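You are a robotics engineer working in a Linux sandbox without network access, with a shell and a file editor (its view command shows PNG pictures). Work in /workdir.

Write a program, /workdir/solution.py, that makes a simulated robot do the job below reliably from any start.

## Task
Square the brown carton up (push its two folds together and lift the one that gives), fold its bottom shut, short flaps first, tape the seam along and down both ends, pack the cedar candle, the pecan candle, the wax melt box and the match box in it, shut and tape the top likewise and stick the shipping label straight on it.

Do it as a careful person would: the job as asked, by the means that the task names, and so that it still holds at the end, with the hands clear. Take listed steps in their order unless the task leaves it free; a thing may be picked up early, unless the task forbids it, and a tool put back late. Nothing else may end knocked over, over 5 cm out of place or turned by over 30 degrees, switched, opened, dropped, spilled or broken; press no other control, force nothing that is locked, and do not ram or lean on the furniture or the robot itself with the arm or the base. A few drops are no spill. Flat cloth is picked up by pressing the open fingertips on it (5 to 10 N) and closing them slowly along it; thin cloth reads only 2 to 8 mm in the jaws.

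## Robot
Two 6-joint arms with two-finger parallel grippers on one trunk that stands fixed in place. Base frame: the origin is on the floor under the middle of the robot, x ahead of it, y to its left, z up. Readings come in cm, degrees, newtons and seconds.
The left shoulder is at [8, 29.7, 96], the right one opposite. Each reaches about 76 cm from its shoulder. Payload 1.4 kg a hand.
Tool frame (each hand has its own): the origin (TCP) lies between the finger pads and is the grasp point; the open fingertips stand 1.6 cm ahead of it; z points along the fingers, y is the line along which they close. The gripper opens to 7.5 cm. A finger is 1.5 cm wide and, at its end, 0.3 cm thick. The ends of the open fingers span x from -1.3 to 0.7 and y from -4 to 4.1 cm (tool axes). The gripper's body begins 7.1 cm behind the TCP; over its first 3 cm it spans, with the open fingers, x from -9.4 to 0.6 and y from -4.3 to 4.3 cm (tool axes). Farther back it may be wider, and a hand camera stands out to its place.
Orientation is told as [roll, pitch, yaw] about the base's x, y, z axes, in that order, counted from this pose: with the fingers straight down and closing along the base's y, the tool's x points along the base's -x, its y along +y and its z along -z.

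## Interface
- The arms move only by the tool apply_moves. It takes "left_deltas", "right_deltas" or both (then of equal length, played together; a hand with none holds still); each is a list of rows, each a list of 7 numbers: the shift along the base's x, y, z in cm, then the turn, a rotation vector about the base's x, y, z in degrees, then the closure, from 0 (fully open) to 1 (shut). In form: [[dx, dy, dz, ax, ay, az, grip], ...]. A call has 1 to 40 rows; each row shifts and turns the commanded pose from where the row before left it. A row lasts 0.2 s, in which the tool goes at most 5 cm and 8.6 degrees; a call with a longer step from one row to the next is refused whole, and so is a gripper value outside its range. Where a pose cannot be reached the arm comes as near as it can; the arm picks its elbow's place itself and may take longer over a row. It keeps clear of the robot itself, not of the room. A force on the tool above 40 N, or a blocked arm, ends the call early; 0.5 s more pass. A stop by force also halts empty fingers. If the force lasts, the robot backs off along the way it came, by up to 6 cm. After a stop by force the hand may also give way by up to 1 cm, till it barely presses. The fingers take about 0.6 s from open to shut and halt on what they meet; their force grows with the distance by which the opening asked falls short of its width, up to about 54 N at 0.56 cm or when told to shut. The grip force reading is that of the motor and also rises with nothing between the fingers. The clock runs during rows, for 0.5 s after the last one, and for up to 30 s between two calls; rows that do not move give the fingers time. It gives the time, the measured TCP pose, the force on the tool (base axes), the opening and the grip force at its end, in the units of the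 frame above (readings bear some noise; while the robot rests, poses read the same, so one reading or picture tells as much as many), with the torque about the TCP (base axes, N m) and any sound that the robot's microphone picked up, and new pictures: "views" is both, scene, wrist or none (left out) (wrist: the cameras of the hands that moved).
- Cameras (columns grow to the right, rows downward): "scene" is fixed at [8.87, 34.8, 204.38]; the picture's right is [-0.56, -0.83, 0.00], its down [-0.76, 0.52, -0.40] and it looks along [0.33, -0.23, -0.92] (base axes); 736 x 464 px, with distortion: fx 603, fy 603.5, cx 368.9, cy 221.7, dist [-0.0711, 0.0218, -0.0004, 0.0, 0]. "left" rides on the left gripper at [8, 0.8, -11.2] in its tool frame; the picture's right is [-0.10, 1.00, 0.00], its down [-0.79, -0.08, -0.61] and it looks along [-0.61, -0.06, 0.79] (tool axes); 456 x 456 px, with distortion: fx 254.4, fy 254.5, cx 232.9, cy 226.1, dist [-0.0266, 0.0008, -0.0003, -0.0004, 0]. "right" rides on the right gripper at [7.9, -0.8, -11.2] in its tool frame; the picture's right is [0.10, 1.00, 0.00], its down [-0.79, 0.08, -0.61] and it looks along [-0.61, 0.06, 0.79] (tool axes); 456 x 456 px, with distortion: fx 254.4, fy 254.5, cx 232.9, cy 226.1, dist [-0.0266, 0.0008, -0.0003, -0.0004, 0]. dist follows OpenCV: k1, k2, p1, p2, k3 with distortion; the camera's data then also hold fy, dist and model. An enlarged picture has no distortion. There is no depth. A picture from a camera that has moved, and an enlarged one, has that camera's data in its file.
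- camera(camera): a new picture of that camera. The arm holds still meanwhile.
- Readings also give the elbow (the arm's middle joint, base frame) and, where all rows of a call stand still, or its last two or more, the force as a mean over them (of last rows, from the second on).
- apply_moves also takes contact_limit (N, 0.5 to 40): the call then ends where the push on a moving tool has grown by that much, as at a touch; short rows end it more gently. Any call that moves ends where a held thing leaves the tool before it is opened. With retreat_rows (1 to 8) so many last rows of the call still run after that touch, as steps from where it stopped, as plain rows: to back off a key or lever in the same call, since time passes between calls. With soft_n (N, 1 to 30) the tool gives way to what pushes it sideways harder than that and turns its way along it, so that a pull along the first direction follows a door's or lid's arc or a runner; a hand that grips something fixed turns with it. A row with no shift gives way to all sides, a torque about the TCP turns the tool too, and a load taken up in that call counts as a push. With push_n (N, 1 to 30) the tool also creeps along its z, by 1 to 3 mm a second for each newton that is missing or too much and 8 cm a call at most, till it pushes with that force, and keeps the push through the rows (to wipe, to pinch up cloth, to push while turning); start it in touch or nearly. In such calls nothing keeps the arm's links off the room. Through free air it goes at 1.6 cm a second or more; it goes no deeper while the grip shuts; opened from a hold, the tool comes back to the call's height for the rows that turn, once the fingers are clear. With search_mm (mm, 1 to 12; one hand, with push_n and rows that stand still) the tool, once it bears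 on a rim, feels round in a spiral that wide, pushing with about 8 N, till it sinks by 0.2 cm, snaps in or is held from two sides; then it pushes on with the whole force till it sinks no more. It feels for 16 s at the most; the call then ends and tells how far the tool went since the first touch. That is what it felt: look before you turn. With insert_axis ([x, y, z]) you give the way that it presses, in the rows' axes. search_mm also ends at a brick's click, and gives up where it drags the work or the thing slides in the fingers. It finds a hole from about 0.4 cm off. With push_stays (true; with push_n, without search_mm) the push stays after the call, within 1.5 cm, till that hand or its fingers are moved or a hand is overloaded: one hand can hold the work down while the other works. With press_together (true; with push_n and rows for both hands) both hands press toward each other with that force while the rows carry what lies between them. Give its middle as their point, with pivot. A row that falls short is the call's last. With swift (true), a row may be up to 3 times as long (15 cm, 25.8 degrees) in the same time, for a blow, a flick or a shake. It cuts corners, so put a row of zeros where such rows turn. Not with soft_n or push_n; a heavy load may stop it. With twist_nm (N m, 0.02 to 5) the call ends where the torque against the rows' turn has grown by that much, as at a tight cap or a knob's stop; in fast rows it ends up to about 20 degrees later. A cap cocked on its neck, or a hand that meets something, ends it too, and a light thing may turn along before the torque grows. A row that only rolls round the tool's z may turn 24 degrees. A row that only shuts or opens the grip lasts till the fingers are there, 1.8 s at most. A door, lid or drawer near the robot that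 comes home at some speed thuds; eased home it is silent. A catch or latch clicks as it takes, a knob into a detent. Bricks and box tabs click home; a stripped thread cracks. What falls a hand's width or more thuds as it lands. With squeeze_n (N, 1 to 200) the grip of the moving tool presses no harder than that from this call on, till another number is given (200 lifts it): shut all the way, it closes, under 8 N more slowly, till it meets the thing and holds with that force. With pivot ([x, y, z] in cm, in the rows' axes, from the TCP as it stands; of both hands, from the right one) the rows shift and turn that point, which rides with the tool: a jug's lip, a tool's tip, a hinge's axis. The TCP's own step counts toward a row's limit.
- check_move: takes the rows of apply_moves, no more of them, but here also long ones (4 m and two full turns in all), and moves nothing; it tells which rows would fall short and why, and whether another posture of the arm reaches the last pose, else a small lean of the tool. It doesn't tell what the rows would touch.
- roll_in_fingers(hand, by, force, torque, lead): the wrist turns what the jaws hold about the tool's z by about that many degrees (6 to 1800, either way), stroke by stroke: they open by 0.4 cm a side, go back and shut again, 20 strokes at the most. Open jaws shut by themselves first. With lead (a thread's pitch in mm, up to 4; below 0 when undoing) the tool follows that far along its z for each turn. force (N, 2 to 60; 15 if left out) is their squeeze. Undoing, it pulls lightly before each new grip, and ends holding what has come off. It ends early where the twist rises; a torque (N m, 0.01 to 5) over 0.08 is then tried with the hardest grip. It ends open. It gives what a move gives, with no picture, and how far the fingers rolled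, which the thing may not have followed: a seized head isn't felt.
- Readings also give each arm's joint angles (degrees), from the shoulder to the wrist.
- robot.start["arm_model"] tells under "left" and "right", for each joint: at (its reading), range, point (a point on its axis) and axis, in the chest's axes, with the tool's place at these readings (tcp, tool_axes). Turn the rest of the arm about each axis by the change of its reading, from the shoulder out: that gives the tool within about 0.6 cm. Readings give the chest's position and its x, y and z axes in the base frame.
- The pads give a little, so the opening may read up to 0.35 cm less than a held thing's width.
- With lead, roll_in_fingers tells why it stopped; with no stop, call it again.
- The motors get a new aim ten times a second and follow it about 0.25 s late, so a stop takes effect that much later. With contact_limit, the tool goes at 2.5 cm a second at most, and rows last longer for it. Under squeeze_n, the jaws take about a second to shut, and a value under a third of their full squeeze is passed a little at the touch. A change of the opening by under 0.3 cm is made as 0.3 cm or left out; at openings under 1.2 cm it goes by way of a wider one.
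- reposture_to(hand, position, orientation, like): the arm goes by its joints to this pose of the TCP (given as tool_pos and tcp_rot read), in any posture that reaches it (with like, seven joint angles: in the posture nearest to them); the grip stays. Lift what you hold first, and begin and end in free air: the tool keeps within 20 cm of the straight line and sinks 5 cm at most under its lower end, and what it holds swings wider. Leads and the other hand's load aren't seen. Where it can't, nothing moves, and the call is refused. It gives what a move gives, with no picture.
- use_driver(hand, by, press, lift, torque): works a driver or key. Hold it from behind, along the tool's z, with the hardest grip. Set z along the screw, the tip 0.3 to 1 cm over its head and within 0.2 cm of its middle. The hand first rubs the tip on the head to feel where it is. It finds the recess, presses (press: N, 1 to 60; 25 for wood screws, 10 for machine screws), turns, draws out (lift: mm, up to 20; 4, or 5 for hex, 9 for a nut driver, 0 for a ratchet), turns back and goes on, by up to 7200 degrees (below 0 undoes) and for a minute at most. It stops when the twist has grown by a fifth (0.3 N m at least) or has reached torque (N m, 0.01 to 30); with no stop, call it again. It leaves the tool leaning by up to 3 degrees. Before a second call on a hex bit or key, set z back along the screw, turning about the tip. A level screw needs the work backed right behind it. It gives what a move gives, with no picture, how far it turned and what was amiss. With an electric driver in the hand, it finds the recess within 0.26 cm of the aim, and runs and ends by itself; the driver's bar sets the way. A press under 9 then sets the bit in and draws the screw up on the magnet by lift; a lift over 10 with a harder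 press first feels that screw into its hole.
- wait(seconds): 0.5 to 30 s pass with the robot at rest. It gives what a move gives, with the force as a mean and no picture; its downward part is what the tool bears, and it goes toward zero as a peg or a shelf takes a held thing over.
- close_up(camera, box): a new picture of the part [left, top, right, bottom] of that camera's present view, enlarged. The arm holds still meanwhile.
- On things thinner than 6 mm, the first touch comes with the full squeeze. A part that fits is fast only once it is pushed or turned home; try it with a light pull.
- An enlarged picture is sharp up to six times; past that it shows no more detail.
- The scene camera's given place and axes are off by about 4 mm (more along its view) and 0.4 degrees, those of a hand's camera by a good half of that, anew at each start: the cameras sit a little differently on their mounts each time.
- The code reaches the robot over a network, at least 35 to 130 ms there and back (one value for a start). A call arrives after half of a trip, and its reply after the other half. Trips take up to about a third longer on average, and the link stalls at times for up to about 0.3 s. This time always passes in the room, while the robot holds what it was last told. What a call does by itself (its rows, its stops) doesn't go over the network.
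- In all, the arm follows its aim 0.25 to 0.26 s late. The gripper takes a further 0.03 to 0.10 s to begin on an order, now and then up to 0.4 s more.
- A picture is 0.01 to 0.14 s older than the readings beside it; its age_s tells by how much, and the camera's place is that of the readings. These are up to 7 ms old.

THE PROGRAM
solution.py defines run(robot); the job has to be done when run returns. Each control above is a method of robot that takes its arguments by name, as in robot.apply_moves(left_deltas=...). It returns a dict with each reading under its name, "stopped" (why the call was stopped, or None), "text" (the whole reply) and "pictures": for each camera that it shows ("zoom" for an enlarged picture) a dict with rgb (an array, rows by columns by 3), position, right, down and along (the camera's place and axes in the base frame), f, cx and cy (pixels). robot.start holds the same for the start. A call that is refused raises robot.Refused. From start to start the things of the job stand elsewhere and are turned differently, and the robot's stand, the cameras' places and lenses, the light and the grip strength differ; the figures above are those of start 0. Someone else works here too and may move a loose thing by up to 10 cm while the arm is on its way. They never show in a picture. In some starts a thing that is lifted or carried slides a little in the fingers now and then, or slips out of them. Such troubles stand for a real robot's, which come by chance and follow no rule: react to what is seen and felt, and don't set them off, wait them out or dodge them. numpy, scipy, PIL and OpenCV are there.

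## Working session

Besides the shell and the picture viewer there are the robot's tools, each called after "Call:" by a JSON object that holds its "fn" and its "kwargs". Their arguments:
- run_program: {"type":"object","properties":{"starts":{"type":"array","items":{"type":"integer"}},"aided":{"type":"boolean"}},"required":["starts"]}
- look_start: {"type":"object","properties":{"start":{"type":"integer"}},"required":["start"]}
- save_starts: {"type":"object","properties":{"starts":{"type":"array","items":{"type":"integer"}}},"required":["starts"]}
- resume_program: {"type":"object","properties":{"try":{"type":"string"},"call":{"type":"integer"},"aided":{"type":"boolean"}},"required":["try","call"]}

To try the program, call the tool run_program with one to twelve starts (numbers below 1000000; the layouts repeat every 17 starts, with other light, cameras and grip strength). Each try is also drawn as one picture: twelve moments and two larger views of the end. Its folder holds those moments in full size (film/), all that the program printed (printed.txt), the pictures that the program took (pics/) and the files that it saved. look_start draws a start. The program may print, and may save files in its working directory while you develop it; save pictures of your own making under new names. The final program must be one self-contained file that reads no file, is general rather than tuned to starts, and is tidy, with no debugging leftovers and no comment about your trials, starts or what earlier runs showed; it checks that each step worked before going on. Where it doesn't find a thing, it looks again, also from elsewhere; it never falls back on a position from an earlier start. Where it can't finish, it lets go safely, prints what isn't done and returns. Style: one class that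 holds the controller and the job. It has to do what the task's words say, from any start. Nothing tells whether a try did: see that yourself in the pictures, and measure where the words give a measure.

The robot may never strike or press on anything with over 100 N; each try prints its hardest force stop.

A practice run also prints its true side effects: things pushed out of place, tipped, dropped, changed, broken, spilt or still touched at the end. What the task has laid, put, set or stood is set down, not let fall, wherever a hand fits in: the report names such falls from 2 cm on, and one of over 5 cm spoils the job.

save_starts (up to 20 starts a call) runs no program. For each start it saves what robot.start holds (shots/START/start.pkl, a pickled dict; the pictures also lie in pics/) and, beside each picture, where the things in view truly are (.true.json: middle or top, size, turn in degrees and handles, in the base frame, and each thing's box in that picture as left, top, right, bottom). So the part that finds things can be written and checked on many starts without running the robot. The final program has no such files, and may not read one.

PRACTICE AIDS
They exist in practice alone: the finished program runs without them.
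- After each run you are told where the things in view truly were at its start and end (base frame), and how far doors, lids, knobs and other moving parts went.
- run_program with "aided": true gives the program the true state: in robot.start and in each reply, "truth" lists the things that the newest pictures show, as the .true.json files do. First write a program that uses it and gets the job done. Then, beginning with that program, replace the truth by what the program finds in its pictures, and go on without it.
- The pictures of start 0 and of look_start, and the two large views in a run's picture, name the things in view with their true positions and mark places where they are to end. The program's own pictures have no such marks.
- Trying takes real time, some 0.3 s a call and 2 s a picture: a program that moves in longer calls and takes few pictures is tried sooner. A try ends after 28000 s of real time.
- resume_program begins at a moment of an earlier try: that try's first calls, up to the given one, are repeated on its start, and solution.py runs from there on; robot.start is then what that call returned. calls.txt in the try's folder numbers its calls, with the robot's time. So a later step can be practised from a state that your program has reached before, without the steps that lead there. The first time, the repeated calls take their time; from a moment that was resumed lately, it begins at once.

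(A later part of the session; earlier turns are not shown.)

```bash
cd /workdir && cat src/p4_turn.py src/p5_fold.py src/p6_gun.py
```

```text
    # ---- turning the carton

    def pinch_pose(self, hand, K, grip, lean, swing, standoff=0.):
        """The pose of a shut hand whose fingertips meet a short wall at the grip (y, z in the carton's frame)."""
        side = SIDE[hand]
        R = rot(Z, heading(K[:3, 0]) - 90) @ rot(Y, -swing) @ rot(X, -side * lean) @ DOWN
        return tip_pose(apply(K, (side * (LENGTH / 2 + CARD + .2 + standoff), *grip)), R)

    def pinch_path(self, hand, way, grip, style):
        """The hand's poses along the carton's way. Style: its lean off the wall, its swing at first and at last."""
        lean, first, last = style
        return [self.pinch_pose(hand, K, grip, lean, swing) for K, swing in zip(way, np.linspace(first, last, len(way)))]

    def pinch_style(self, hand, way, grip):
        """The most room that the hand has along the carton's way, and the style that gives it and helps the turn."""
        styles = np.array(list(itertools.product((32, 40, 50), *[range(-30, 61, 15)] * 2)))
        ends = lambda style: [self.pinch_pose(hand, K, grip, style[0], swing, 3) for K, swing in zip(way[[0, -1]], style[1:])]
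        paths = [[first, *self.pinch_path(hand, way, grip, style), last] for style in styles for first, last in [ends(style)]]
        room = np.minimum(self.rooms(hand, paths, 0, ['carton'], give=5)[0], 2)
        turn = wrap(np.diff([heading((K[2, 2], K[2, 1])) for K in way])).sum()
        score = room - .008 * np.abs(styles[:, 1] - styles[:, 2] - turn) - .02 * np.abs(styles[:, 0] - 40)
        return room[score.argmax()], styles[score.argmax()]

    def carry(self, goal, grip, lift=1.):
        """Takes the carton between two fingertips, on which it can turn, and sets it down at the goal."""
        corners = plate_corners(carton_plates(np.eye(4), self.folds))
        off = lambda hand, K, end, standoff: self.pinch_pose(hand, K, grip, style[hand][0], style[hand][end], standoff)
        for _ in self.till_still():
            found = {hand: self.pinch_style(hand, carry_path(self.carton, goal, corners, lift, 5), grip) for hand in SIDE}
            style = {hand: found[hand][1] for hand in SIDE}
            self.log_('pinch', list(style.values()), [found[hand][0] for hand in SIDE])
            if min(room for room, _ in found.values()) < -1.5:
                raise RuntimeError('no room to hold the carton')
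            for hand in SIDE:
                self.travel(hand, off(hand, self.carton, 1, 3), gap=0)
        K = self.carton
        way = carry_path(K, goal, corners, lift)
        self.follow({hand: [off(hand, K, 1, 1)] for hand in SIDE}, step=1)
        lags = {hand: self.lag(hand) - K[:3, 0] * (self.lag(hand) @ K[:3, 0]) for hand in SIDE}
        paths = {hand: [loaded(hand, shifted(M, lags[hand]), -SIDE[hand] * PINCH * at[:3, 0])
                        for at, M in zip(way, self.pinch_path(hand, way, grip, style[hand]))] for hand in SIDE}
        self.follow({hand: [shifted(off(hand, K, 1, 0), lags[hand]), paths[hand][0]] for hand in SIDE}, step=.8, hold=2)
        self.note_('held', self.span())
        if self.gripped(LENGTH + 1.1, 1.2):
            for part in (slice(1, 4), slice(4, 7), slice(7, 10), slice(10, 12)):
                self.follow({hand: path[part] for hand, path in paths.items()}, step=1, turn=3, hold=1)
                self.note_(part.stop)
            self.follow({hand: [shifted(path[-1], -.4 * Z)] for hand, path in paths.items()}, step=.5, hold=2)
            self.note_('down')
            self.follow({hand: [off(hand, goal, 2, 3.5)] for hand in SIDE}, step=.8)
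            self.place_carton(goal)
        else:
            self.follow({hand: [off(hand, K, 1, 3.5)] for hand in SIDE}, step=.8)

    def see_tumbled(self, before):
        """Finds the carton where it was set down, or else between there and where it was, whichever way up."""
        expected, angle, found = self.carton, self.angle, []
        if self.look_at_carton(doubt=4, bent=3) > GOOD_FIT:
            return
        upright = [K @ spun(-90 * quarters(K), 0) for K in (before, expected)]
        for share, turns in itertools.product((1, 0), range(4)):
            self.place_carton(standing(blend(*upright, share) @ spun(90 * turns, 0), self.folds), angle=angle)
            found.append((self.look_at_carton(doubt=10, bent=3), self.carton, self.angle))
        quality, K, angle = max(found, key=lambda sight: sight[0])
        self.place_carton(K, angle=angle)
        if quality < GOOD_FIT - .1:
            raise RuntimeError('the carton is lost from sight')

    def stand_carton(self, goal, slack=2.5):
        """Brings the carton to this pose: a quarter turn at a time, and then by sliding it."""
        for _ in range(7):
            K, turns = self.carton, (quarters(goal) - quarters(self.carton)) % 4
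            if turns == 2:
                halfway = blend(K @ spun(180, 0), goal, .5)
                step = self.best([standing(shifted(halfway, (x, 0, 0)) @ spun(turn, 0), self.folds) for turn in (90, -90)
                                  for x in (-4, -2, 0, 2, 4)], self.carton_room, 'turn the carton over')
            elif turns or np.linalg.norm(apply(K, np.diag((10, 7, 7))) - apply(goal, np.diag((10, 7, 7))), axis=1).max() > slack:
                step = goal
            else:
                return
            self.carry(step, 3 * step[2, 1:3] if turns else (0, 2), lift=min(turns, 1))
            self.see_tumbled(K)
        raise RuntimeError('the carton does not come to stand in its place')

    def carton_room(self, K, folds=None):
        """How much room the carton has at this pose, from the things round it and from the table's edge."""
        points = plate_points(carton_plates(K, self.folds if folds is None else folds))
        return min(self.clear_of(points), points[:, 0].min() - self.edge + (4 if quarters(K) == 2 else 6))

    # ---- folding the flaps

    def folding_styles(self, flap, angles):
        """For each hand: how much room it has to take this flap through these angles, and in which style."""
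        (wall, end), K = flap, self.carton
        half, name = WALLS[wall] / 2 - 2, f'carton {wall} {end}'
        styles = np.array(list(itertools.product(np.linspace(-half, half, 7), range(0, 360, 10), (0, 5, 10), (5, 12, 20), (-20, 0, 20))))
        styles = styles[np.abs(cos(styles[:, 1])) > .45]
        paths = np.stack([palm_pose(K, end, wall, styles, angle) for angle in (angles[0], *angles)], 1)
        paths[:, 0, 2, 3] += 3
        touched = [carton_plates(K, {flap: angle})[name] for angle in (angles[0], *angles)]
        cost = np.abs(styles - (0, 0, 3, 8, 0)) @ (.04, 0, .03, .02, .01) + .6 * sin(styles[:, 1]) ** 2
        scores = {hand: np.minimum(self.rooms(hand, paths, 0, [name], touched, 6)[0], 1.2) - cost for hand in SIDE}
        return {hand: (score.max(), styles[score.argmax()]) for hand, score in scores.items()}

    def fold(self, flap):
        """Lays the fingers flat on a flap's edge and strokes it over, pressing so that the carton stays in place."""
        wall, end = flap
        angles = np.linspace(self.folds.get(flap, 0), 84, 6)
        palm = lambda angle: palm_pose(self.carton, end, wall, style, angle)
        for _ in self.till_still():
            found = self.folding_styles(flap, angles)
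            hand = max(SIDE, key=lambda hand: found[hand][0])
            room, style = found[hand]
            self.log_(f'fold {wall} {hand}', style, [found[hand][0] for hand in SIDE])
            if room < -2:
                raise RuntimeError(f'no room to fold the {wall} flap')
            self.park(OTHER[hand], self.carton[:3, 3])
            self.travel(hand, shifted(palm(angles[0]), 3 * Z), gap=0)
        inward = (self.carton @ flap_frame(wall, end))[:3, 1]
        self.move(hand, shifted(palm(angles[0]), 1.3 * Z), step=1)
        offset = self.lag(hand) * (.7, .7, 0)
        for angle in angles:
            push = WALLS[wall] / LENGTH * np.interp(angle, [0, 20, 60], [13, 14, 9])
            slant = np.interp(angle, [0, 20, 45, 85], [5, 15, 15, 0])
            at = shifted(palm(angle), offset)
            self.move(hand, loaded(hand, at, push * (inward * sin(slant) - Z * cos(slant)), apply(at, PALM)), step=.6, turn=3)
            self.note_(int(angle), hs=[hand])
        self.move(hand, palm(70), palm(55), shifted(palm(40), 2 * Z), step=1.2)
        self.place_carton(self.carton, {flap: 46})

    def creasing_pose(self, flap, style, depth, middle):
        """The pose of a hand astride a wall. Style: the place along the wall, the lean along it and at first across it, the roll."""
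        along, lean, across, roll = style
        R = spun(across * np.interp(depth, [-8, CREASE_DEPTH], [1, .15]), 0) @ spun(lean, 1) @ pose(R=DOWN) @ spun(roll)
        return self.carton @ flap_frame(*flap) @ tip_pose(vec(along, middle, -depth), R[:3, :3])

    def crease(self, flap):
        """Pinches a half-folded flap against the inside of its wall, so that it springs back no farther than level."""
        styles = np.array(list(itertools.product(np.arange(-4, 5), np.arange(-35, 36, 7), (-25, -12, 0, 12, 25), (0, 180))))
        stages = (-8, .8), (-5.5, .8), (-1, 1.6), (CREASE_DEPTH, 1.6), (CREASE_DEPTH, .4)
        for _ in self.till_still():
            paths = [[self.creasing_pose(flap, style, *stage) for stage in stages] for style in styles]
            scores = {hand: np.minimum(self.rooms(hand, paths, 4, ('carton left', 'carton right'))[0], 2)
                      - np.abs(styles) @ (.03, .01, .01, 0) for hand in SIDE}
            hand = max(SIDE, key=lambda hand: scores[hand].max() + .3 * SIDE[hand] * np.sign(paths[0][0][1, 3] - self.carton[1, 3]))
            style = styles[scores[hand].argmax()]
            self.log_(f'crease {hand}', style, [scores[hand].max() for hand in SIDE])
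            self.park(OTHER[hand], self.carton[:3, 3])
            self.travel(hand, self.creasing_pose(flap, style, *stages[0]), gap=6)
        above, near, level, down, pinched = (self.creasing_pose(flap, style, *stage) for stage in stages)
        self.move(hand, near, step=1.5)
        lag = self.lag(hand)
        self.move(hand, *(loaded(hand, shifted(M, lag), -5 * Z) for M in (level, down)), step=.8)
        self.note_('astride', hs=[hand])
        for _ in range(3):
            if self.move(hand, loaded(hand, shifted(pinched, lag), -5 * Z), gap=0, step=.3, hold=5, squeeze_n=25):
                break
        self.note_('pinched', hs=[hand])
        creased = .55 < self.gap(hand) < 1.6
        self.move(hand, shifted(down, lag), gap=6, step=.4)
        self.move(hand, above, step=1.5)
        if creased:
            self.place_carton(self.carton, {flap: 92})

    def fold_shut(self, end):
        """Stands the carton with this end up, and folds that end's flaps in, the short ones first."""
        place = self.work_place(end)
        for wall in ('left', 'right', *LONG_WALLS):
            flap = (wall, end)
            for _ in range(6):
                if self.folds.get(flap, 0) > (35 if wall in LONG_WALLS else 78):
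                    break
                self.stand_carton(place, 2.5 if wall == 'left' and flap not in self.folds else 6)
                (self.fold if self.folds.get(flap, 0) <= 35 else self.crease)(flap)
                self.look_at_carton([flap], doubt=3)
                self.mark(f'{wall}{end}_{self.n}')
            else:
                raise RuntimeError(f'the {wall} flap does not stay folded')
        self.stand_carton(place)

    # ---- handling the tape gun

    def place_gun(self, H):
        self.gun = H
        self.world['gun head'] = (H @ pose((8.5, 1.7, 0)), vec(9.3, 6.3, GUN_HEIGHT))
        self.world['gun handle'] = (H @ pose((-6.5, 0, 0)), vec(6.5, 1.3, 1.5))

    def hold_gun(self, grip):
        """Notes that the left hand has this pose in the gun's frame."""
        self.grip = grip
        self.weight['left'] = (GUN_WEIGHT, apply(inverse(grip), GUN_CENTRE))
        self.load['left'] = moved_balls(inverse(grip), GUN_BALLS)

    def see_grip(self):
        """Sees how the gun sits in the fingers."""
        M, grip = self.measured('left'), self.grip
        H, quality = self.fit_gun([self.picture('left')], lambda p: M @ nudge(p, np.zeros(3)) @ inverse(grip), (.6, .1, .4, 1, 10, 1))
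        self.log_('grip', rotvec((inverse(grip) @ inverse(H) @ M)[:3, :3]), quality * 10)
        if quality > .5:
            self.hold_gun(inverse(H) @ M)

    def take_gun(self, grip):
        self.travel('left', backed(self.gun @ grip, 12), gap=4.5)
        self.see_gun(self.picture('left'))
        at = self.gun @ grip
        self.move('left', backed(at, 4), step=1.5)
        self.move('left', shifted(at, self.lag('left')), step=1.5)
        self.move('left', gap=0, hold=3, squeeze_n=200)
        if not 1.6 < self.gap('left') < 3 and not self.dry:
            raise RuntimeError('the gun is not in the hand')
        if self.pics: self.picture('left')
        del self.world['gun head'], self.world['gun handle']
        self.hold_gun(grip)
        self.move('left', shifted(at, 7 * Z), step=1.2)

    def lay_gun(self, H):
        at = H @ self.grip
        self.travel('left', shifted(at, 7 * Z))
        self.move('left', shifted(at, 2 * Z), step=1.5)
        at = shifted(at, self.lag('left') * (1, 1, 0))
        self.move('left', at, step=.7)
        self.weight['left'] = (0., np.zeros(3))
        self.move('left', at, step=.7)
        self.move('left', gap=4.5, hold=3)
        self.load['left'] = np.zeros((0, 4))
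        self.move('left', backed(at, 9))
        self.place_gun(H)

    def gun_room(self, H, grip):
        """How much room the gun has when it lies there, and the hand that takes it with this grip."""
        return min(self.clear_of(moved_balls(H, GUN_BALLS), ('table', 'gun')),
                   self.room('left', [backed(H @ grip, 9), H @ grip, shifted(H @ grip, 7 * Z)], 4.5, ('arm', 'gun', 'table')))

    def gun_rest(self):
        """A place near the table's edge where the gun lies so that either grip reaches it."""
        room = lambda H: min(2, self.gun_room(H, CARRY_GRIP), self.gun_room(H, WORK_GRIP)) + .02 * (H[0, 3] - self.edge)
        return self.best([pose((self.edge + x, self.gun_home[1, 3] + aside, TABLE + GUN_HEIGHT), rot(Z, yaw)) for x in (2, 4, 7, 10)
                          for aside in (0, 2, 4, 6, 8) for yaw in (-15, -22, -29, -36, -43)], room, 'lay the gun down')

    # ---- taping

    def roller_pose(self, seam, along, height, lean, forward=0., down=0.):
        """The left hand's command that has the gun's roller at this place by the seam, pushing along it and down."""
        H = gun_on(seam, along, height, lean)
        return loaded('left', H @ self.grip, forward * seam[:3, 0] - down * Z, apply(H, ROLLER))

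    def holding(self, seam, astride):
        """The right hand's poses above the flaps and pressing on them, astride the seam or beside it, clear of the gun."""
        if astride:
            styles = [((along, 0), rot(Y, -lean) @ DOWN @ rot(Z, roll)) for along in (-5, -6.5) for lean in (30, 20, 40) for roll in (0, 180)]
        else:
            styles = [((along, -5.5), rot(Z, off) @ rot(Y, -lean) @ DOWN @ rot(Z, roll)) for along in (-3, -5, -7)
                      for lean in (40, 50, 58) for off in (30, 45, 60) for roll in (45, 90)]
        paths = np.array([[seam @ tip_pose(vec(*place, height), R) for height in (7.5 if astride else 3, 0)] for place, R in styles])
        room, balls = self.rooms('right', paths, 3 * astride, ['carton'], give=8)
        guns = [gun_on(seam, *point[:3]) @ WORK_GRIP for point in (ONTO_THE_TOP if astride else UP_THE_WALL) + DOWN_THE_WALL]
        for q in solve_joints('left', densified(guns, 4, 30))[0]:
            bare = arm_gap(balls[:, 1, -len(LINK_GUARD):], arm_balls('left', q, hand_balls('left', 2)))
            room = np.minimum(room, np.minimum(bare - 5.5, arm_gap(balls[:, 1], self.balls('left', q))))
        self.log_('hold', np.minimum(room, 2).argmax(), room.max())
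        if room.max() < 0:
            raise RuntimeError('no room to hold the flaps down')
        return paths[np.minimum(room, 2).argmax()]

    def hold_flaps(self, end, astride):
        """Presses the long flaps shut with the right hand, and the carton onto the table."""
        for _ in self.till_still():
            above, down = self.holding(seam_frame(self.carton, end), astride)
            self.travel('right', above, gap=7.5 * astride)
        above, down = self.holding(seam_frame(self.carton, end), astride)
        self.move('right', above, step=1)
        down = shifted(down, self.lag('right') * (.7, .7, 0))
        for height, gap, push in ((3, 7.5, 5), (1.5, 5, 14), (0, 3, 18)) if astride else ((0, 0, 4), (0, 0, 18)):
            self.move('right', loaded('right', shifted(down, height * Z), -push * Z), gap=gap, step=.6)
        self.place_carton(self.carton, {(wall, end): 90 for wall in LONG_WALLS})

    def work_place(self, end):
        """Where the carton stands, with this end up, so that the hands can fold and tape it."""
        folds = {(wall, -1): 90 * (end > 0) for wall in WALLS}
        gun = np.vstack([hand_balls('left', 2.2), moved_balls(inverse(WORK_GRIP), GUN_BALLS)])
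        things = [box for name, box in self.world.items() if not name.startswith(('carton', 'gun'))]

        def room(K):
            guns = np.array([gun_on(seam_frame(K, end), *point[:3]) @ WORK_GRIP for point in UP_THE_WALL + DOWN_THE_WALL + CUT])
            q, margin = self.joints('left', guns, 5)
            taping = min(margin.min() / 5, *(box_gap(arm_balls('left', q, gun), box).min() for box in things))
            pinching = [self.rooms(hand, [[self.pinch_pose(hand, K, (0, 2 * end), 32, swing, 2)] for swing in (0, 20, 40, 55)], 0,
                                   ('table', 'carton'), give=5)[0].max() for hand in SIDE]
            return (min(3, self.carton_room(K, folds), taping, *pinching)
                    - .04 * np.linalg.norm(K[:2, 3] - (45, 0)) - .06 * heading(K[:, 0]) + 2)
        return self.best([standing(pose((x, y, 0), rot(Z, yaw) @ np.diag([1., end, end])), folds) for x in range(39, 52, 2)
                          for y in range(-10, 11, 3) for yaw in (36, 41, 46)], room, 'work on the carton')

    def roller_at(self, seam):
        return apply(inverse(seam) @ self.measured('left') @ inverse(self.grip), ROLLER)

    def roll(self, seam, way):
        """Rolls on from the first point of the way, leading the soft arm by what it trails. False if the roller strays."""
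        places = np.array([(along, 0, height) for along, height, *_ in way])
        push = unit(vec(way[0][3], 0, -way[0][4]))
        seam = seam @ pose(.7 * push * np.clip((self.roller_at(seam) - places[0]) @ push, -1.5, 1.5))
        lead, aside = .6, 0.
        for point, place, onward in zip(way[1:], places[1:], unit(np.diff(places, axis=0))):
            for _ in range(4):
                self.move('left', self.roller_pose(seam @ pose(lead * onward + aside * Y), *point), step=.5, turn=3, hold=0)
                self.rep(fm(point[:3], 0) + fm(lead), seam)
                off = place - self.roller_at(seam)
                lead, aside = np.clip(lead + .7 * off @ onward, .3, 3), np.clip(aside + .5 * off[1], -1.5, 1.5)
                if abs(off[1]) > 2 or off @ onward > 3:
                    return False
                if off @ onward < .5:
                    break
            else:
                return False
        return True

    def lay_strip(self, end, whole):
        """Rolls a strip of tape to the far end of the seam and down the wall, from the near wall or from the middle; cuts it."""
        away, near, touch, *way = (UP_THE_WALL if whole else ONTO_THE_TOP) + DOWN_THE_WALL
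        self.hold_flaps(end, not whole)
        self.look_at_carton()
        seam = seam_frame(self.carton, end)
        self.travel('left', self.roller_pose(seam, *away))
        self.see_grip()
        self.move('left', self.roller_pose(seam, *near), step=1)
        self.rep('near', seam)
        self.move('left', self.roller_pose(seam, *touch), self.roller_pose(seam, *way[0]), step=.5, hold=3)
        self.rep('touch', seam)
        if not self.roll(seam, way) and not self.dry:
            raise RuntimeError('the roller strayed')
        for point in CUT:
            self.move('left', self.roller_pose(seam, *point), step=.5, turn=3, hold=0)
            self.rep(fm(point[:3], 0), seam)
        self.move('right', self.measured('right'), shifted(self.measured('right'), 3 * Z), step=.7)
        self.note_('let go', hs=['right'])
```

```bash
cd /workdir && cat src/p7_pack.py src/dev.py dev/b.sh dev/d.sh dev/f9.py; ls dev runs
```

```text
    # ---- packing

    def packing_place(self):
        """Where the open carton stands so that the left hand reaches all the berths in it."""
        near = self.work_place(1)

        def room(K):
            poses = [[berth(K, name) @ item_grip(0, BERTHS[name][3])] for name in ITEMS]
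            reach = self.rooms('left', poses, 6, ('table', 'carton', 'item'))[0].min()
            pinch = [self.rooms(hand, [[self.pinch_pose(hand, K, (0, 2), 32, swing, 3)] for swing in (-20, 0, 20, 40)], 0,
                                ('table', 'carton'), give=5)[0].max() for hand in SIDE]
            return (min(2, self.carton_room(K), reach, *pinch) - .03 * np.linalg.norm(K[:2, 3] - near[:2, 3])
                    - .005 * heading(K[:, 0]))
        return self.best([standing(pose((x, y, 0), rot(Z, yaw)), self.folds) for x in range(35, 48, 2)
                          for y in range(-6, 10, 3) for yaw in (40, 50, 60, 70)], room, 'pack the carton')

    def grip_room(self, name, M, style):
        """How much room the hand has to take the thing at M with this style of grip."""
        at = M @ item_grip(*style)
        path = [[backed(at, 8), backed(at, 3), at, shifted(at, 6 * Z)]]
        return self.rooms('left', path, ITEMS[name][2][1] + 2, ('table', 'tray', 'item ' + name))[0][0]

    def grip_style(self, name, M, tilts, sides=(0, -6, 6, -12, 12)):
        """The most room that the hand has to take the thing at M with one of these tilts, and the style that gives it."""
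        styles = list(itertools.product(range(0, 360, 10 if 'candle' in name else 180), tilts, sides))
        return max((min(1.5, self.grip_room(name, M, style)) - .08 * abs(style[2]), style) for style in styles)

    def find_item(self, name):
        """Looks for the thing where it was, and then farther round."""
        last = self.items[name][:3, 3].copy()
        self.seek('left', lambda picture: self.see_items(picture, [name]), [last], name)

    def take_item(self, name, tilts):
        """Takes the thing and lifts it. Gives the hand's pose in its frame, or None if it is not in the hand."""
        width = ITEMS[name][2][1]
        before = self.items[name]
        _, (yaw, tilt, side) = self.grip_style(name, before, tilts)
        self.travel('left', backed(before @ item_grip(yaw, tilt, side), 9), gap=min(7.5, width + 2.2))
        if not self.see_items(self.picture('left'), [name]):
            return self.find_item(name)
        if steps_between(before, self.items[name], 2, 15) > 1:
            return None
        at = self.items[name] @ item_grip(yaw, tilt, side)
        self.move('left', backed(at, 3), step=1.5)
        self.move('left', shifted(at, self.lag('left')), step=1)
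        self.move('left', shifted(self.aim['left'], at[:3, 3] - self.measured('left')[:3, 3]), step=1)
        self.move('left', gap=0, hold=6, squeeze_n=ITEM_SQUEEZE)
        self.note_('grip ' + name[:3], yaw, tilt, side, hs=['left'], p=at[:3, 3], half=9)
        if not self.holds('left', width):
            self.move('left', backed(at, 9), gap=7.5, step=1)
            return None
        grip = item_grip(0, tilt)
        self.load['left'] = moved_balls(inverse(grip), item_balls(name))
        del self.world['item ' + name]
        self.move('left', shifted(at, 6 * Z), step=1.2)
        self.irep(name, grip)
        return grip

    def holds(self, hand, width):
        return abs(self.gap(hand) + .15 - width) < .6

    def set_down(self, name, M, grip):
        """Lowers the thing from just above this pose till it stands, and opens the fingers a little."""
        at = M @ grip
        self.move('left', shifted(at, 1.5 * Z + self.lag('left') * (1, 1, 0)), step=1)
        at = shifted(at, self.lag('left'))
        self.move('left', shifted(at, -.4 * Z), step=.5)
        self.irep(name, grip, M)
        self.move('left', gap=ITEMS[name][2][1] + .9, hold=3)
        self.load['left'] = np.zeros((0, 4))

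    def restage(self, name):
        """Sets the thing down nearer by, turned so that it can be taken with the grip that its berth needs."""
        grip = self.take_item(name, range(-40, 41, 10))
        if grip is None:
            return
        middle = self.world['tray'][0]

        def room(M):
            setting = self.rooms('left', [[M @ grip, shifted(M @ grip, 6 * Z)]], 7, ('table', 'tray'))[0][0]
            return min(setting, self.grip_style(name, M, BERTHS[name][3:4], (0,))[0]) if setting > -2 else setting
        M = self.best([pose((*apply(middle, (x, y, 0))[:2], self.items[name][2, 3]), rot(Z, yaw)) for x in (-4, 0, 4)
                       for y in (-3.5, 0, 3.5) for yaw in range(0, 360, 30)], room, f'turn the {name}')
        self.travel('left', shifted(M @ grip, 5 * Z))
        self.set_down(name, M, grip)
        self.move('left', backed(M @ grip, 7), step=1)
        self.place_item(name, M)

    def way_in(self, at, gap):
        """Poses that lead down to this one in the carton, each as clear of the walls and of the goods as can be."""
        boxes = [box for name, box in self.world.items() if name.startswith(('carton', 'item')) and not name.endswith('-1')]
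        steps = np.array(list(itertools.product(*[np.linspace(-1.6, 1.6, 9)] * 2, (-9, -6, -3, 0, 3, 6, 9))))
        way, rooms = [at], []
        for _ in range(8):
            poses = np.array([pose(way[-1][:3, 3] + (x, y, 2.5), rot(self.carton[:3, 0], turn) @ way[-1][:3, :3]) for x, y, turn in steps])
            q, margin = self.joints('left', poses)
            balls = self.balls('left', q, gap)
            room = np.array([margin / 3, *(box_gap(balls, box) for box in boxes)])
            k = np.argmin(np.exp(-2 * room.clip(-5)).sum(0) + steps ** 2 @ (.01, .01, .0003))
            way.append(poses[k])
            rooms.append(room[:, k].min())
        self.log_('in', [], rooms)
        return way[:0:-1]

    def put_in(self, name, grip):
        """Lowers the thing that the hand holds into its berth, and takes the hand out again."""
        width = ITEMS[name][2][1]
        for _ in self.till_still(hands=['left']):
            self.travel('left', self.way_in(berth(self.carton, name) @ grip, width)[0])
        M = berth(self.carton, name)
        way = self.way_in(M @ grip, width)
        for part in (way[:2], way[2:4], way[4:6], way[6:]):
            self.move('left', *(shifted(P, self.lag('left') * (1, 1, 0)) for P in part), step=1)
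            self.irep(name, grip)
        self.set_down(name, M, grip)
        self.move('left', *self.way_in(M @ grip, width + .9)[::-1], step=1)
        self.place_item(name, berth(self.carton, name, False))

    def pack(self, name):
        for _ in range(6):
            tilts = BERTHS[name][3:4]
            if self.grip_style(name, self.items[name], tilts)[0] < 0:
                self.restage(name)
            elif (grip := self.take_item(name, tilts)) is not None:
                return self.put_in(name, grip)
        raise RuntimeError(f'the {name} does not go into the carton')

# ================= development only =================
import pickle,time
np.set_printoptions(precision=2, suppress=True, linewidth=200)
KPTS={'brown carton':('centre',(0,-7.42,0)),'brown carton back wall':('centre',(0,7.42,0)),'brown carton left wall':('centre',(10.68,0,0)),'brown carton right wall':('centre',(-10.68,0,0))}
for _e,_s in (('top',1),('bottom',-1)):
    for _n,_p in (('front',(0,-7.42,5.1)),('back',(0,7.42,5.1)),('left',(10.68,0,4.7)),('right',(-10.68,0,4.7))): KPTS[f'brown carton {_n} {_e} flap']=('pivot',(_p[0],_p[1],_s*_p[2]))
OFF={0:(0,0),1:(-10,-5),2:(5,-5),3:(5,5),4:(0,5),5:(5,-5),6:(-5,0),7:(-5,0),8:(-10,-5),9:(-10,0),10:(0,-5),11:(-5,-5),12:(-5,5),13:(-5,5),14:(-10,-5),15:(0,-5),16:(0,10)}
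def rpy(r,p,y): return Rotation.from_euler('xyz',[r,p,y],degrees=True).as_matrix()@DOWN
def fm(v,n=1): return '['+' '.join(f'{round(float(x),n)+0.:.{n}f}' if n else str(int(round(x))) for x in np.ravel(v))+']'
def blank(p): return {**p,'rgb':np.zeros_like(p['rgb'])}
class Dev(Packer):
    pics=False; verbose=True
    def __init__(s,robot):
        s.T={}; s.now={}; s.n=0; s.dry=type(robot).__name__=='Dry'; s.log=[]; s.marks={}; s.robot=robot
        if 'STATE' in globals():
            import base64,zlib; s.__dict__.update(pickle.loads(zlib.decompress(base64.b85decode(STATE))))
        else: s.note(robot.start); super().__init__(robot)
        if s.dry: robot.ctl=s
    def mark(s,name):
        st={k:v for k,v in s.__dict__.items() if k not in('robot','log','marks','dry','overviews','pics','verbose')}
        st['reply']={k:v for k,v in s.reply.items() if k not in('pictures','text')}
        st['scene']=blank(s.scene); st['lenses']={h:blank(p) for h,p in s.lenses.items()}
        s.marks[name]=pickle.dumps(st); print(f'\n@{name}={s.n} t{s.reply["t"]:.0f}',end=' ')
    def note(s,r):
        if r.get('truth'): s.now={t['name']:t for t in r['truth']}; s.T.update(s.now)
    def call(s,name,**a):
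        r=super().call(name,**a); s.n+=1; s.note(r); s.log.append({'n':s.n,'call':name,**{k:v for k,v in r.items() if k not in('pictures','text')}})
        short=[(k[:5],r[k]) for k in r if 'out of reach' in k]
        if r.get('stopped') or short: print(f'  #{s.n} STOP',r.get('stopped'),short)
        if 'sound' in ' '.join(r): print(f'  #{s.n} SOUND',[r[k] for k in r if 'sound' in k])
        return r
    def placed(s,camera,picture):
        p=super().placed(camera,picture)
        if s.log and not s.dry and picture['rgb'].any() and picture is not s.scene and picture['rgb'] is not s.lenses.get(camera,s.scene)['rgb']:
            s.log[-1]['pic']={**p,'rgb':cv2.imencode('.jpg',p['rgb'],[1,96,cv2.IMWRITE_JPEG_SAMPLING_FACTOR,cv2.IMWRITE_JPEG_SAMPLING_FACTOR_444])[1]}
            s.log[-1]['st']=dict(cam=camera,K=s.carton,folds=dict(s.folds),angle=s.angle,M={h:s.measured(h) for h in SIDE},grip=getattr(s,'grip',None))
        return p
    def ang(s,n): return s.now.get('brown carton '+n,{}).get('now')
    def lw(s): return s.ang('left wall') or s.ang('right wall') or (180-s.ang('back wall') if s.ang('back wall') else 90)
    def K(s):
        th=s.lw(); a=[];b=[]
        for t in s.now.values():
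            if t['name'] in KPTS: k,p=KPTS[t['name']]; a.append((p[0]-p[1]*cos(th),p[1]*sin(th),p[2])); b.append(t[k])
        a=np.array(a,float);b=np.array(b,float)
        if len(a)<3 or np.linalg.svd(a-a.mean(0))[1][1]<3: return None
        R=Rotation.align_vectors(b-b.mean(0),a-a.mean(0))[0].as_matrix()
        return pose(b.mean(0)-R@a.mean(0),R)
    def state(s):
        o=sorted(''.join(w[0] for w in n.split()[2:4])+f"{t['now']:.0f}" for n,t in s.now.items() if 'flap' in n and abs(t['now'])>2.5)
        K=s.K()
        if K is not None: o.append(f"w{s.lw():.0f} K{fm(K[:3,3])} x{heading(K[:3,0]):.0f}"+(f" tilt{fm(K[2,:3],2)}" if np.abs(K[2,:3]).max()<.9995 else ''))
        return ' '.join(o)
    def seen_(s,q,n):
        K=s.K(); e=''
        if K is not None: e=f'err{fm(s.carton[:3,3]-K[:3,3])}{wrap(heading(s.carton[:,0])-heading(K[:,0])):.0f},{s.angle-s.lw():.0f}'
        if s.verbose: print(f'#{s.n} saw q{q:.2f}/{n}',' '.join(f'{w[0]}{"tb"[e_<0]}{a:.0f}' for (w,e_),a in s.folds.items() if 3<a and a not in(90,92)),e,'|',s.changed())
    def say(s,tag,hs=tuple(SIDE),extra=''):
        o=f'#{s.n} {tag}'
        for h in hs: o+=f" |{h[0]} {fm(s.tip(h))} F{fm(s.force(h),0)}"+(f' g{s.gap(h):.1f}' if s.gap(h)>.05 else '')
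        print(o,extra)
    def snap(s,tag,p=None,half=20,hs=tuple(SIDE)):
        p=s.carton[:3,3] if p is None else p
        pic=s.picture('scene',box_corners(pose(p),vec(half,half,half/2))*1.); s.say(tag,hs,s.changed()); return pic
    def note_(s,tag,*extra,hs=tuple(SIDE),p=None,half=15):
        if s.pics and not s.dry: s.snap(f'{tag}'+''.join(' '+fm(e) for e in extra),p,half,hs)
    def log_(s,what,o,room):
        o=np.array(o,float)
        if s.verbose: print(f'<{what}:',(fm(o[:3,3])+f'{heading(o[:,0]):.0f}') if o.shape==(4,4) else fm(o,0),fm(room)[1:-1]+'>',end=' ')
    def changed(s):
        now=s.state(); was=getattr(s,'was',''); s.was=now
        import re; sp=lambda t: re.findall(r'[^ \[]+(?:\[[^\]]*\])?',t)
        return ' '.join(w for w in sp(now) if w not in sp(was))
    def tapes(s): return ' '.join(str({k:v for k,v in t.items() if k not in('box',)}) for n,t in s.now.items() if 'tape' in n and 'gun' not in n)
    def rep(s,tag,S):
        if s.dry or not s.pics: return
        s.picture('scene',box_corners(pose(S[:3,3]),vec(20,20,8))); L=inverse(S)@s.measured('left')@inverse(s.grip)
        K=s.K(); o=''
        if K is not None:
            e=np.sign(K[2,2]); d=s.shift if hasattr(s,'shift') else vec(.6,.55,0)
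            H=gun_true(s,shifted(s.measured('left')@inverse(s.grip),-d)); T=inverse(seam_frame(K,e))@H
            o=f"true{fm(apply(T,ROLLER))} l{np.degrees(np.arctan2(T[0,0],-T[2,0])):.0f} s{np.degrees(np.arcsin(T[2,2])):.0f} y{np.degrees(np.arcsin(T[0,2])):.0f}"
        print(f'#{s.n}',tag,fm(apply(L,ROLLER)),o,'F',fm(S[:3,:3].T@s.force('left'),0),s.changed())
    def irep(s,name,grip,M=None):
        if s.dry or not s.pics: return
        s.picture('left'); t=s.now.get(name); me=s.measured('left')@inverse(grip)
        print(f'#{s.n}',name[:3],'at',fm(apply(inverse(s.carton),me[:3,3])),'err',t and fm(me[:3,3]-t['centre']),t and t.get('tilt'),'lag',fm(s.lag('left')),'F',fm(s.force('left'),0),f"g{s.gap('left')}",s.changed())
    def inside(s):
        K=s.K()
        if K is not None: print(*[f"{n[:3]}{fm(apply(inverse(K),s.now[n]['centre']))}t{s.now[n].get('tilt',0):.0f}" for n in ITEMS if n in s.now])
    def gunH(s):
        g=s.T['red tape gun']; R=rot(Z,g['yaw']); return pose(vec(*g['centre'])+R@vec(-2.4,-1.7,0),R)
    def report_survey(s):
        T=s.T; o=[f"edge {s.edge} board {fm(s.world['board'][0][:2,3]-(9.2,0))} {s.world['board'][1][1]:.0f} bench {fm(s.bench[:2],0)}"]
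        if 'red tape gun' in T: H=s.gunH(); o.append(f"gun{fm(s.gun[:2,3]-H[:2,3])}{heading(s.gun[:,0])-heading(H[:,0]):.0f}")
        for n,M in [*s.items.items(),('shipping label',s.label)]:
            if n in T: o.append(n[:3]+fm(M[:2,3]-T[n]['centre'][:2])+('' if 'candle' in n else f"{wrap(heading(M[:,0])-T[n]['yaw'],90):.0f}"))
        print(*o,'cloth' in s.world and fm(s.world['cloth'][0][:2,3]-s.world['cloth'][1][:2],0))
def gun_true(c,H0):
    g=c.now.get('red tape gun')
    if c.dry or not g: return H0
    def H(p): return pose(H0[:3,3]+p[:3],Rotation.from_rotvec(p[3:],degrees=True).as_matrix()@H0[:3,:3])
    def res(p):
        M=H(p)
        return np.r_[(apply(M,(2.4,1.7,0))-g['centre'])/.04,(apply(M,(-6.95,0,0))-g['handles'][0])/.04,wrap(heading(M[:,0])-g['yaw'])*np.hypot(*M[:2,0])/.3,(np.degrees(np.arccos(M[2,2]))-g['tilt'])/.3,p[3:]/15]
    return H(least_squares(res,np.zeros(6)).x)
def run(robot):
    c=(DryDev if type(robot).__name__=='Dry' else Dev)(robot)
    try: experiment(c)
    finally:
        if not c.dry: pickle.dump(c.log,open('replies.pkl','wb')); pickle.dump(c.marks,open('marks.pkl','wb'))
class DryDev(Dev):
    def look_at_carton(s,*a,**k): return .6
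    def see_items(s,p,names=tuple(ITEMS)): return list(names)
    def see_gun(s,p): return True
    def see_grip(s): pass
    def gripped(s,*a): return True
    def holds(s,*a): return True
    def crease(s,f): super().crease(f); s.place_carton(s.carton,{f:92})
    def bend_over(s,f): super().bend_over(f); s.place_carton(s.carton,angle=90)
    def see_label(s,p): return True
    def survey(s):
        i=s.robot.layout; ox,oy=OFF[i]; T=pickle.load(open(f'/workdir/dev/T{i}.pkl','rb')); s.T.update(T)
        s.world['table']=(pose((80+ox,0,56)),vec(50,120,20)); s.edge=30+ox
        s.world['board']=(pose((64.5+ox+9.2,7+oy,89.1),rot(Y,35)),vec(.3,22,16))
        l=T['shipping label']; s.label=pose(l['centre'],rot(Z,l['yaw']+90)); s.world['feeder']=(s.label@pose((1.4,0,-3.75)),vec(7.2,6,3.75))
        for n in ITEMS: s.items[n]=pose(T[n]['centre'],rot(Z,T[n]['yaw'])); s.world['item '+n]=(s.items[n],ITEMS[n][2]/2)
        s.world['tray']=(pose((*np.mean([M[:2,3] for M in s.items.values()],0),76.6),s.items['wax melt box'][:3,:3]),vec(9.5,8.5,.6))
        s.world['cloth']=(pose((45+ox,72+oy,79.5)),vec(9,13,3.5))
        s.place_gun(s.gunH() if 'red tape gun' in T else pose((46+ox,48.5+oy,78.9),rot(Z,-3))); s.gun_home=s.gun
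        s.place_carton(lying(pickle.load(open('/workdir/dev/FL.pkl','rb'))[i],FLAT)); s.bench=vec(s.edge+17.3,s.carton[1,3],TABLE)
        for h in SIDE: s.park(h)
#!/bin/bash
# b.sh experiment.py [RUN:mark]
cd /workdir; cat src/p[0-8]*.py src/dev.py "$1" > solution.py
if [ -n "$2" ]; then python3 - "$2" >> solution.py <<'PY'
import sys,glob,pickle,zlib,base64
r,m=sys.argv[1].split(':'); d=sorted(glob.glob('/workdir/runs/*'))[-1] if r=='L' else glob.glob(f'/workdir/runs/{r}*')[0]
b=pickle.load(open(d+'/marks.pkl','rb'))[m]; print('STATE=',base64.b85encode(zlib.compress(b)))
print('resume',d.split('/')[-1],pickle.loads(b)['n'],file=sys.stderr)
PY
fi
python3 -c "import ast;ast.parse(open('solution.py').read())"
#!/bin/bash
python3 /workdir/dev/dry.py $1 -v 2>&1 | sed 's/[lr]:carton[a-z0-9 -]*=[-0-9.]* *//g; s/[0-9]*:| //g' | cut -c1-${2:-1200} | tail -${3:-14}
def experiment(c):
    c.pics=True
    if quarters(c.carton): c.stand_carton(c.packing_place()); c.mark('flipped')
    c.park('right',c.carton[:3,3])
    for n in ITEMS:
        if np.abs(apply(inverse(c.carton),c.items[n][:3,3])).max()<8: continue
        c.pack(n); c.mark(n[:3]); c.picture('left'); c.inside()
dev:
FL.pkl
T0.pkl
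T1.pkl
T10.pkl
T11.pkl
T12.pkl
T13.pkl
T14.pkl
T15.pkl
T16.pkl
T2.pkl
T3.pkl
T4.pkl
T5.pkl
T6.pkl
T7.pkl
T8.pkl
T9.pkl
b.sh
board.png
cal.py
cal2.py
cal3.py
cal4.py
cal5.py
cal6.py
core.py
d.sh
dev_old.py
dry.py
e1.py
e10.py
e11.py
e12.py
e13.py
e14.py
e15.py
e16.py
e17.py
e18.py
e19.py
e2.py
e20.py
e21.py
e22.py
e23.py
e24.py
e3.py
e4.py
e5.py
e6.py
e7.py
e8.py
e9.py
f1.py
f2.py
f3.py
f4.py
f5.py
f6.py
f7.py
f8.py
f9.py
fik.py
g.py
gun.png
h1.py
lib.py
m0.png
m12.png
m6.png
mkset.py
mont.py
near.py
o.png
o1.png
pk.py
pk2.py
pk3.py
replay.py
s2.py
s3.py
s4.py
s5.py
set.pkl
show.py
srch.py
t.py
tf.py
tools.py
w1.py

runs:
002_start0
003_start0
004_start3
005_start0
006_start0
007_start0
008_start0
009_start7
010_start9
011_start5
012_start5
013_start5
014_start5
015_start5
016_start5
017_start5
018_start5
019_start5
020_start5
021_start5
022_start5
023_start8
024_start5
025_start5
026_start10
026_start5
026_start8
027_start10
027_start5
028_start5
029_start5
030_start5
031_start5
032_start5
033_start5
034_start5
035_start5
036_start5
037_start5
038_start5
039_start5
040_start5
041_start5
042_start5
043_start5
044_start5
045_start5
046_start5
047_start5
048_start5
049_start5
050_start5
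051_start5
053_start22
053_start5
054_start5
055_start5
056_start5
057_start5
058_start5
059_start5
060_start5
061_start5
062_start5
063_start5
064_start5
065_start5
066_start5
```

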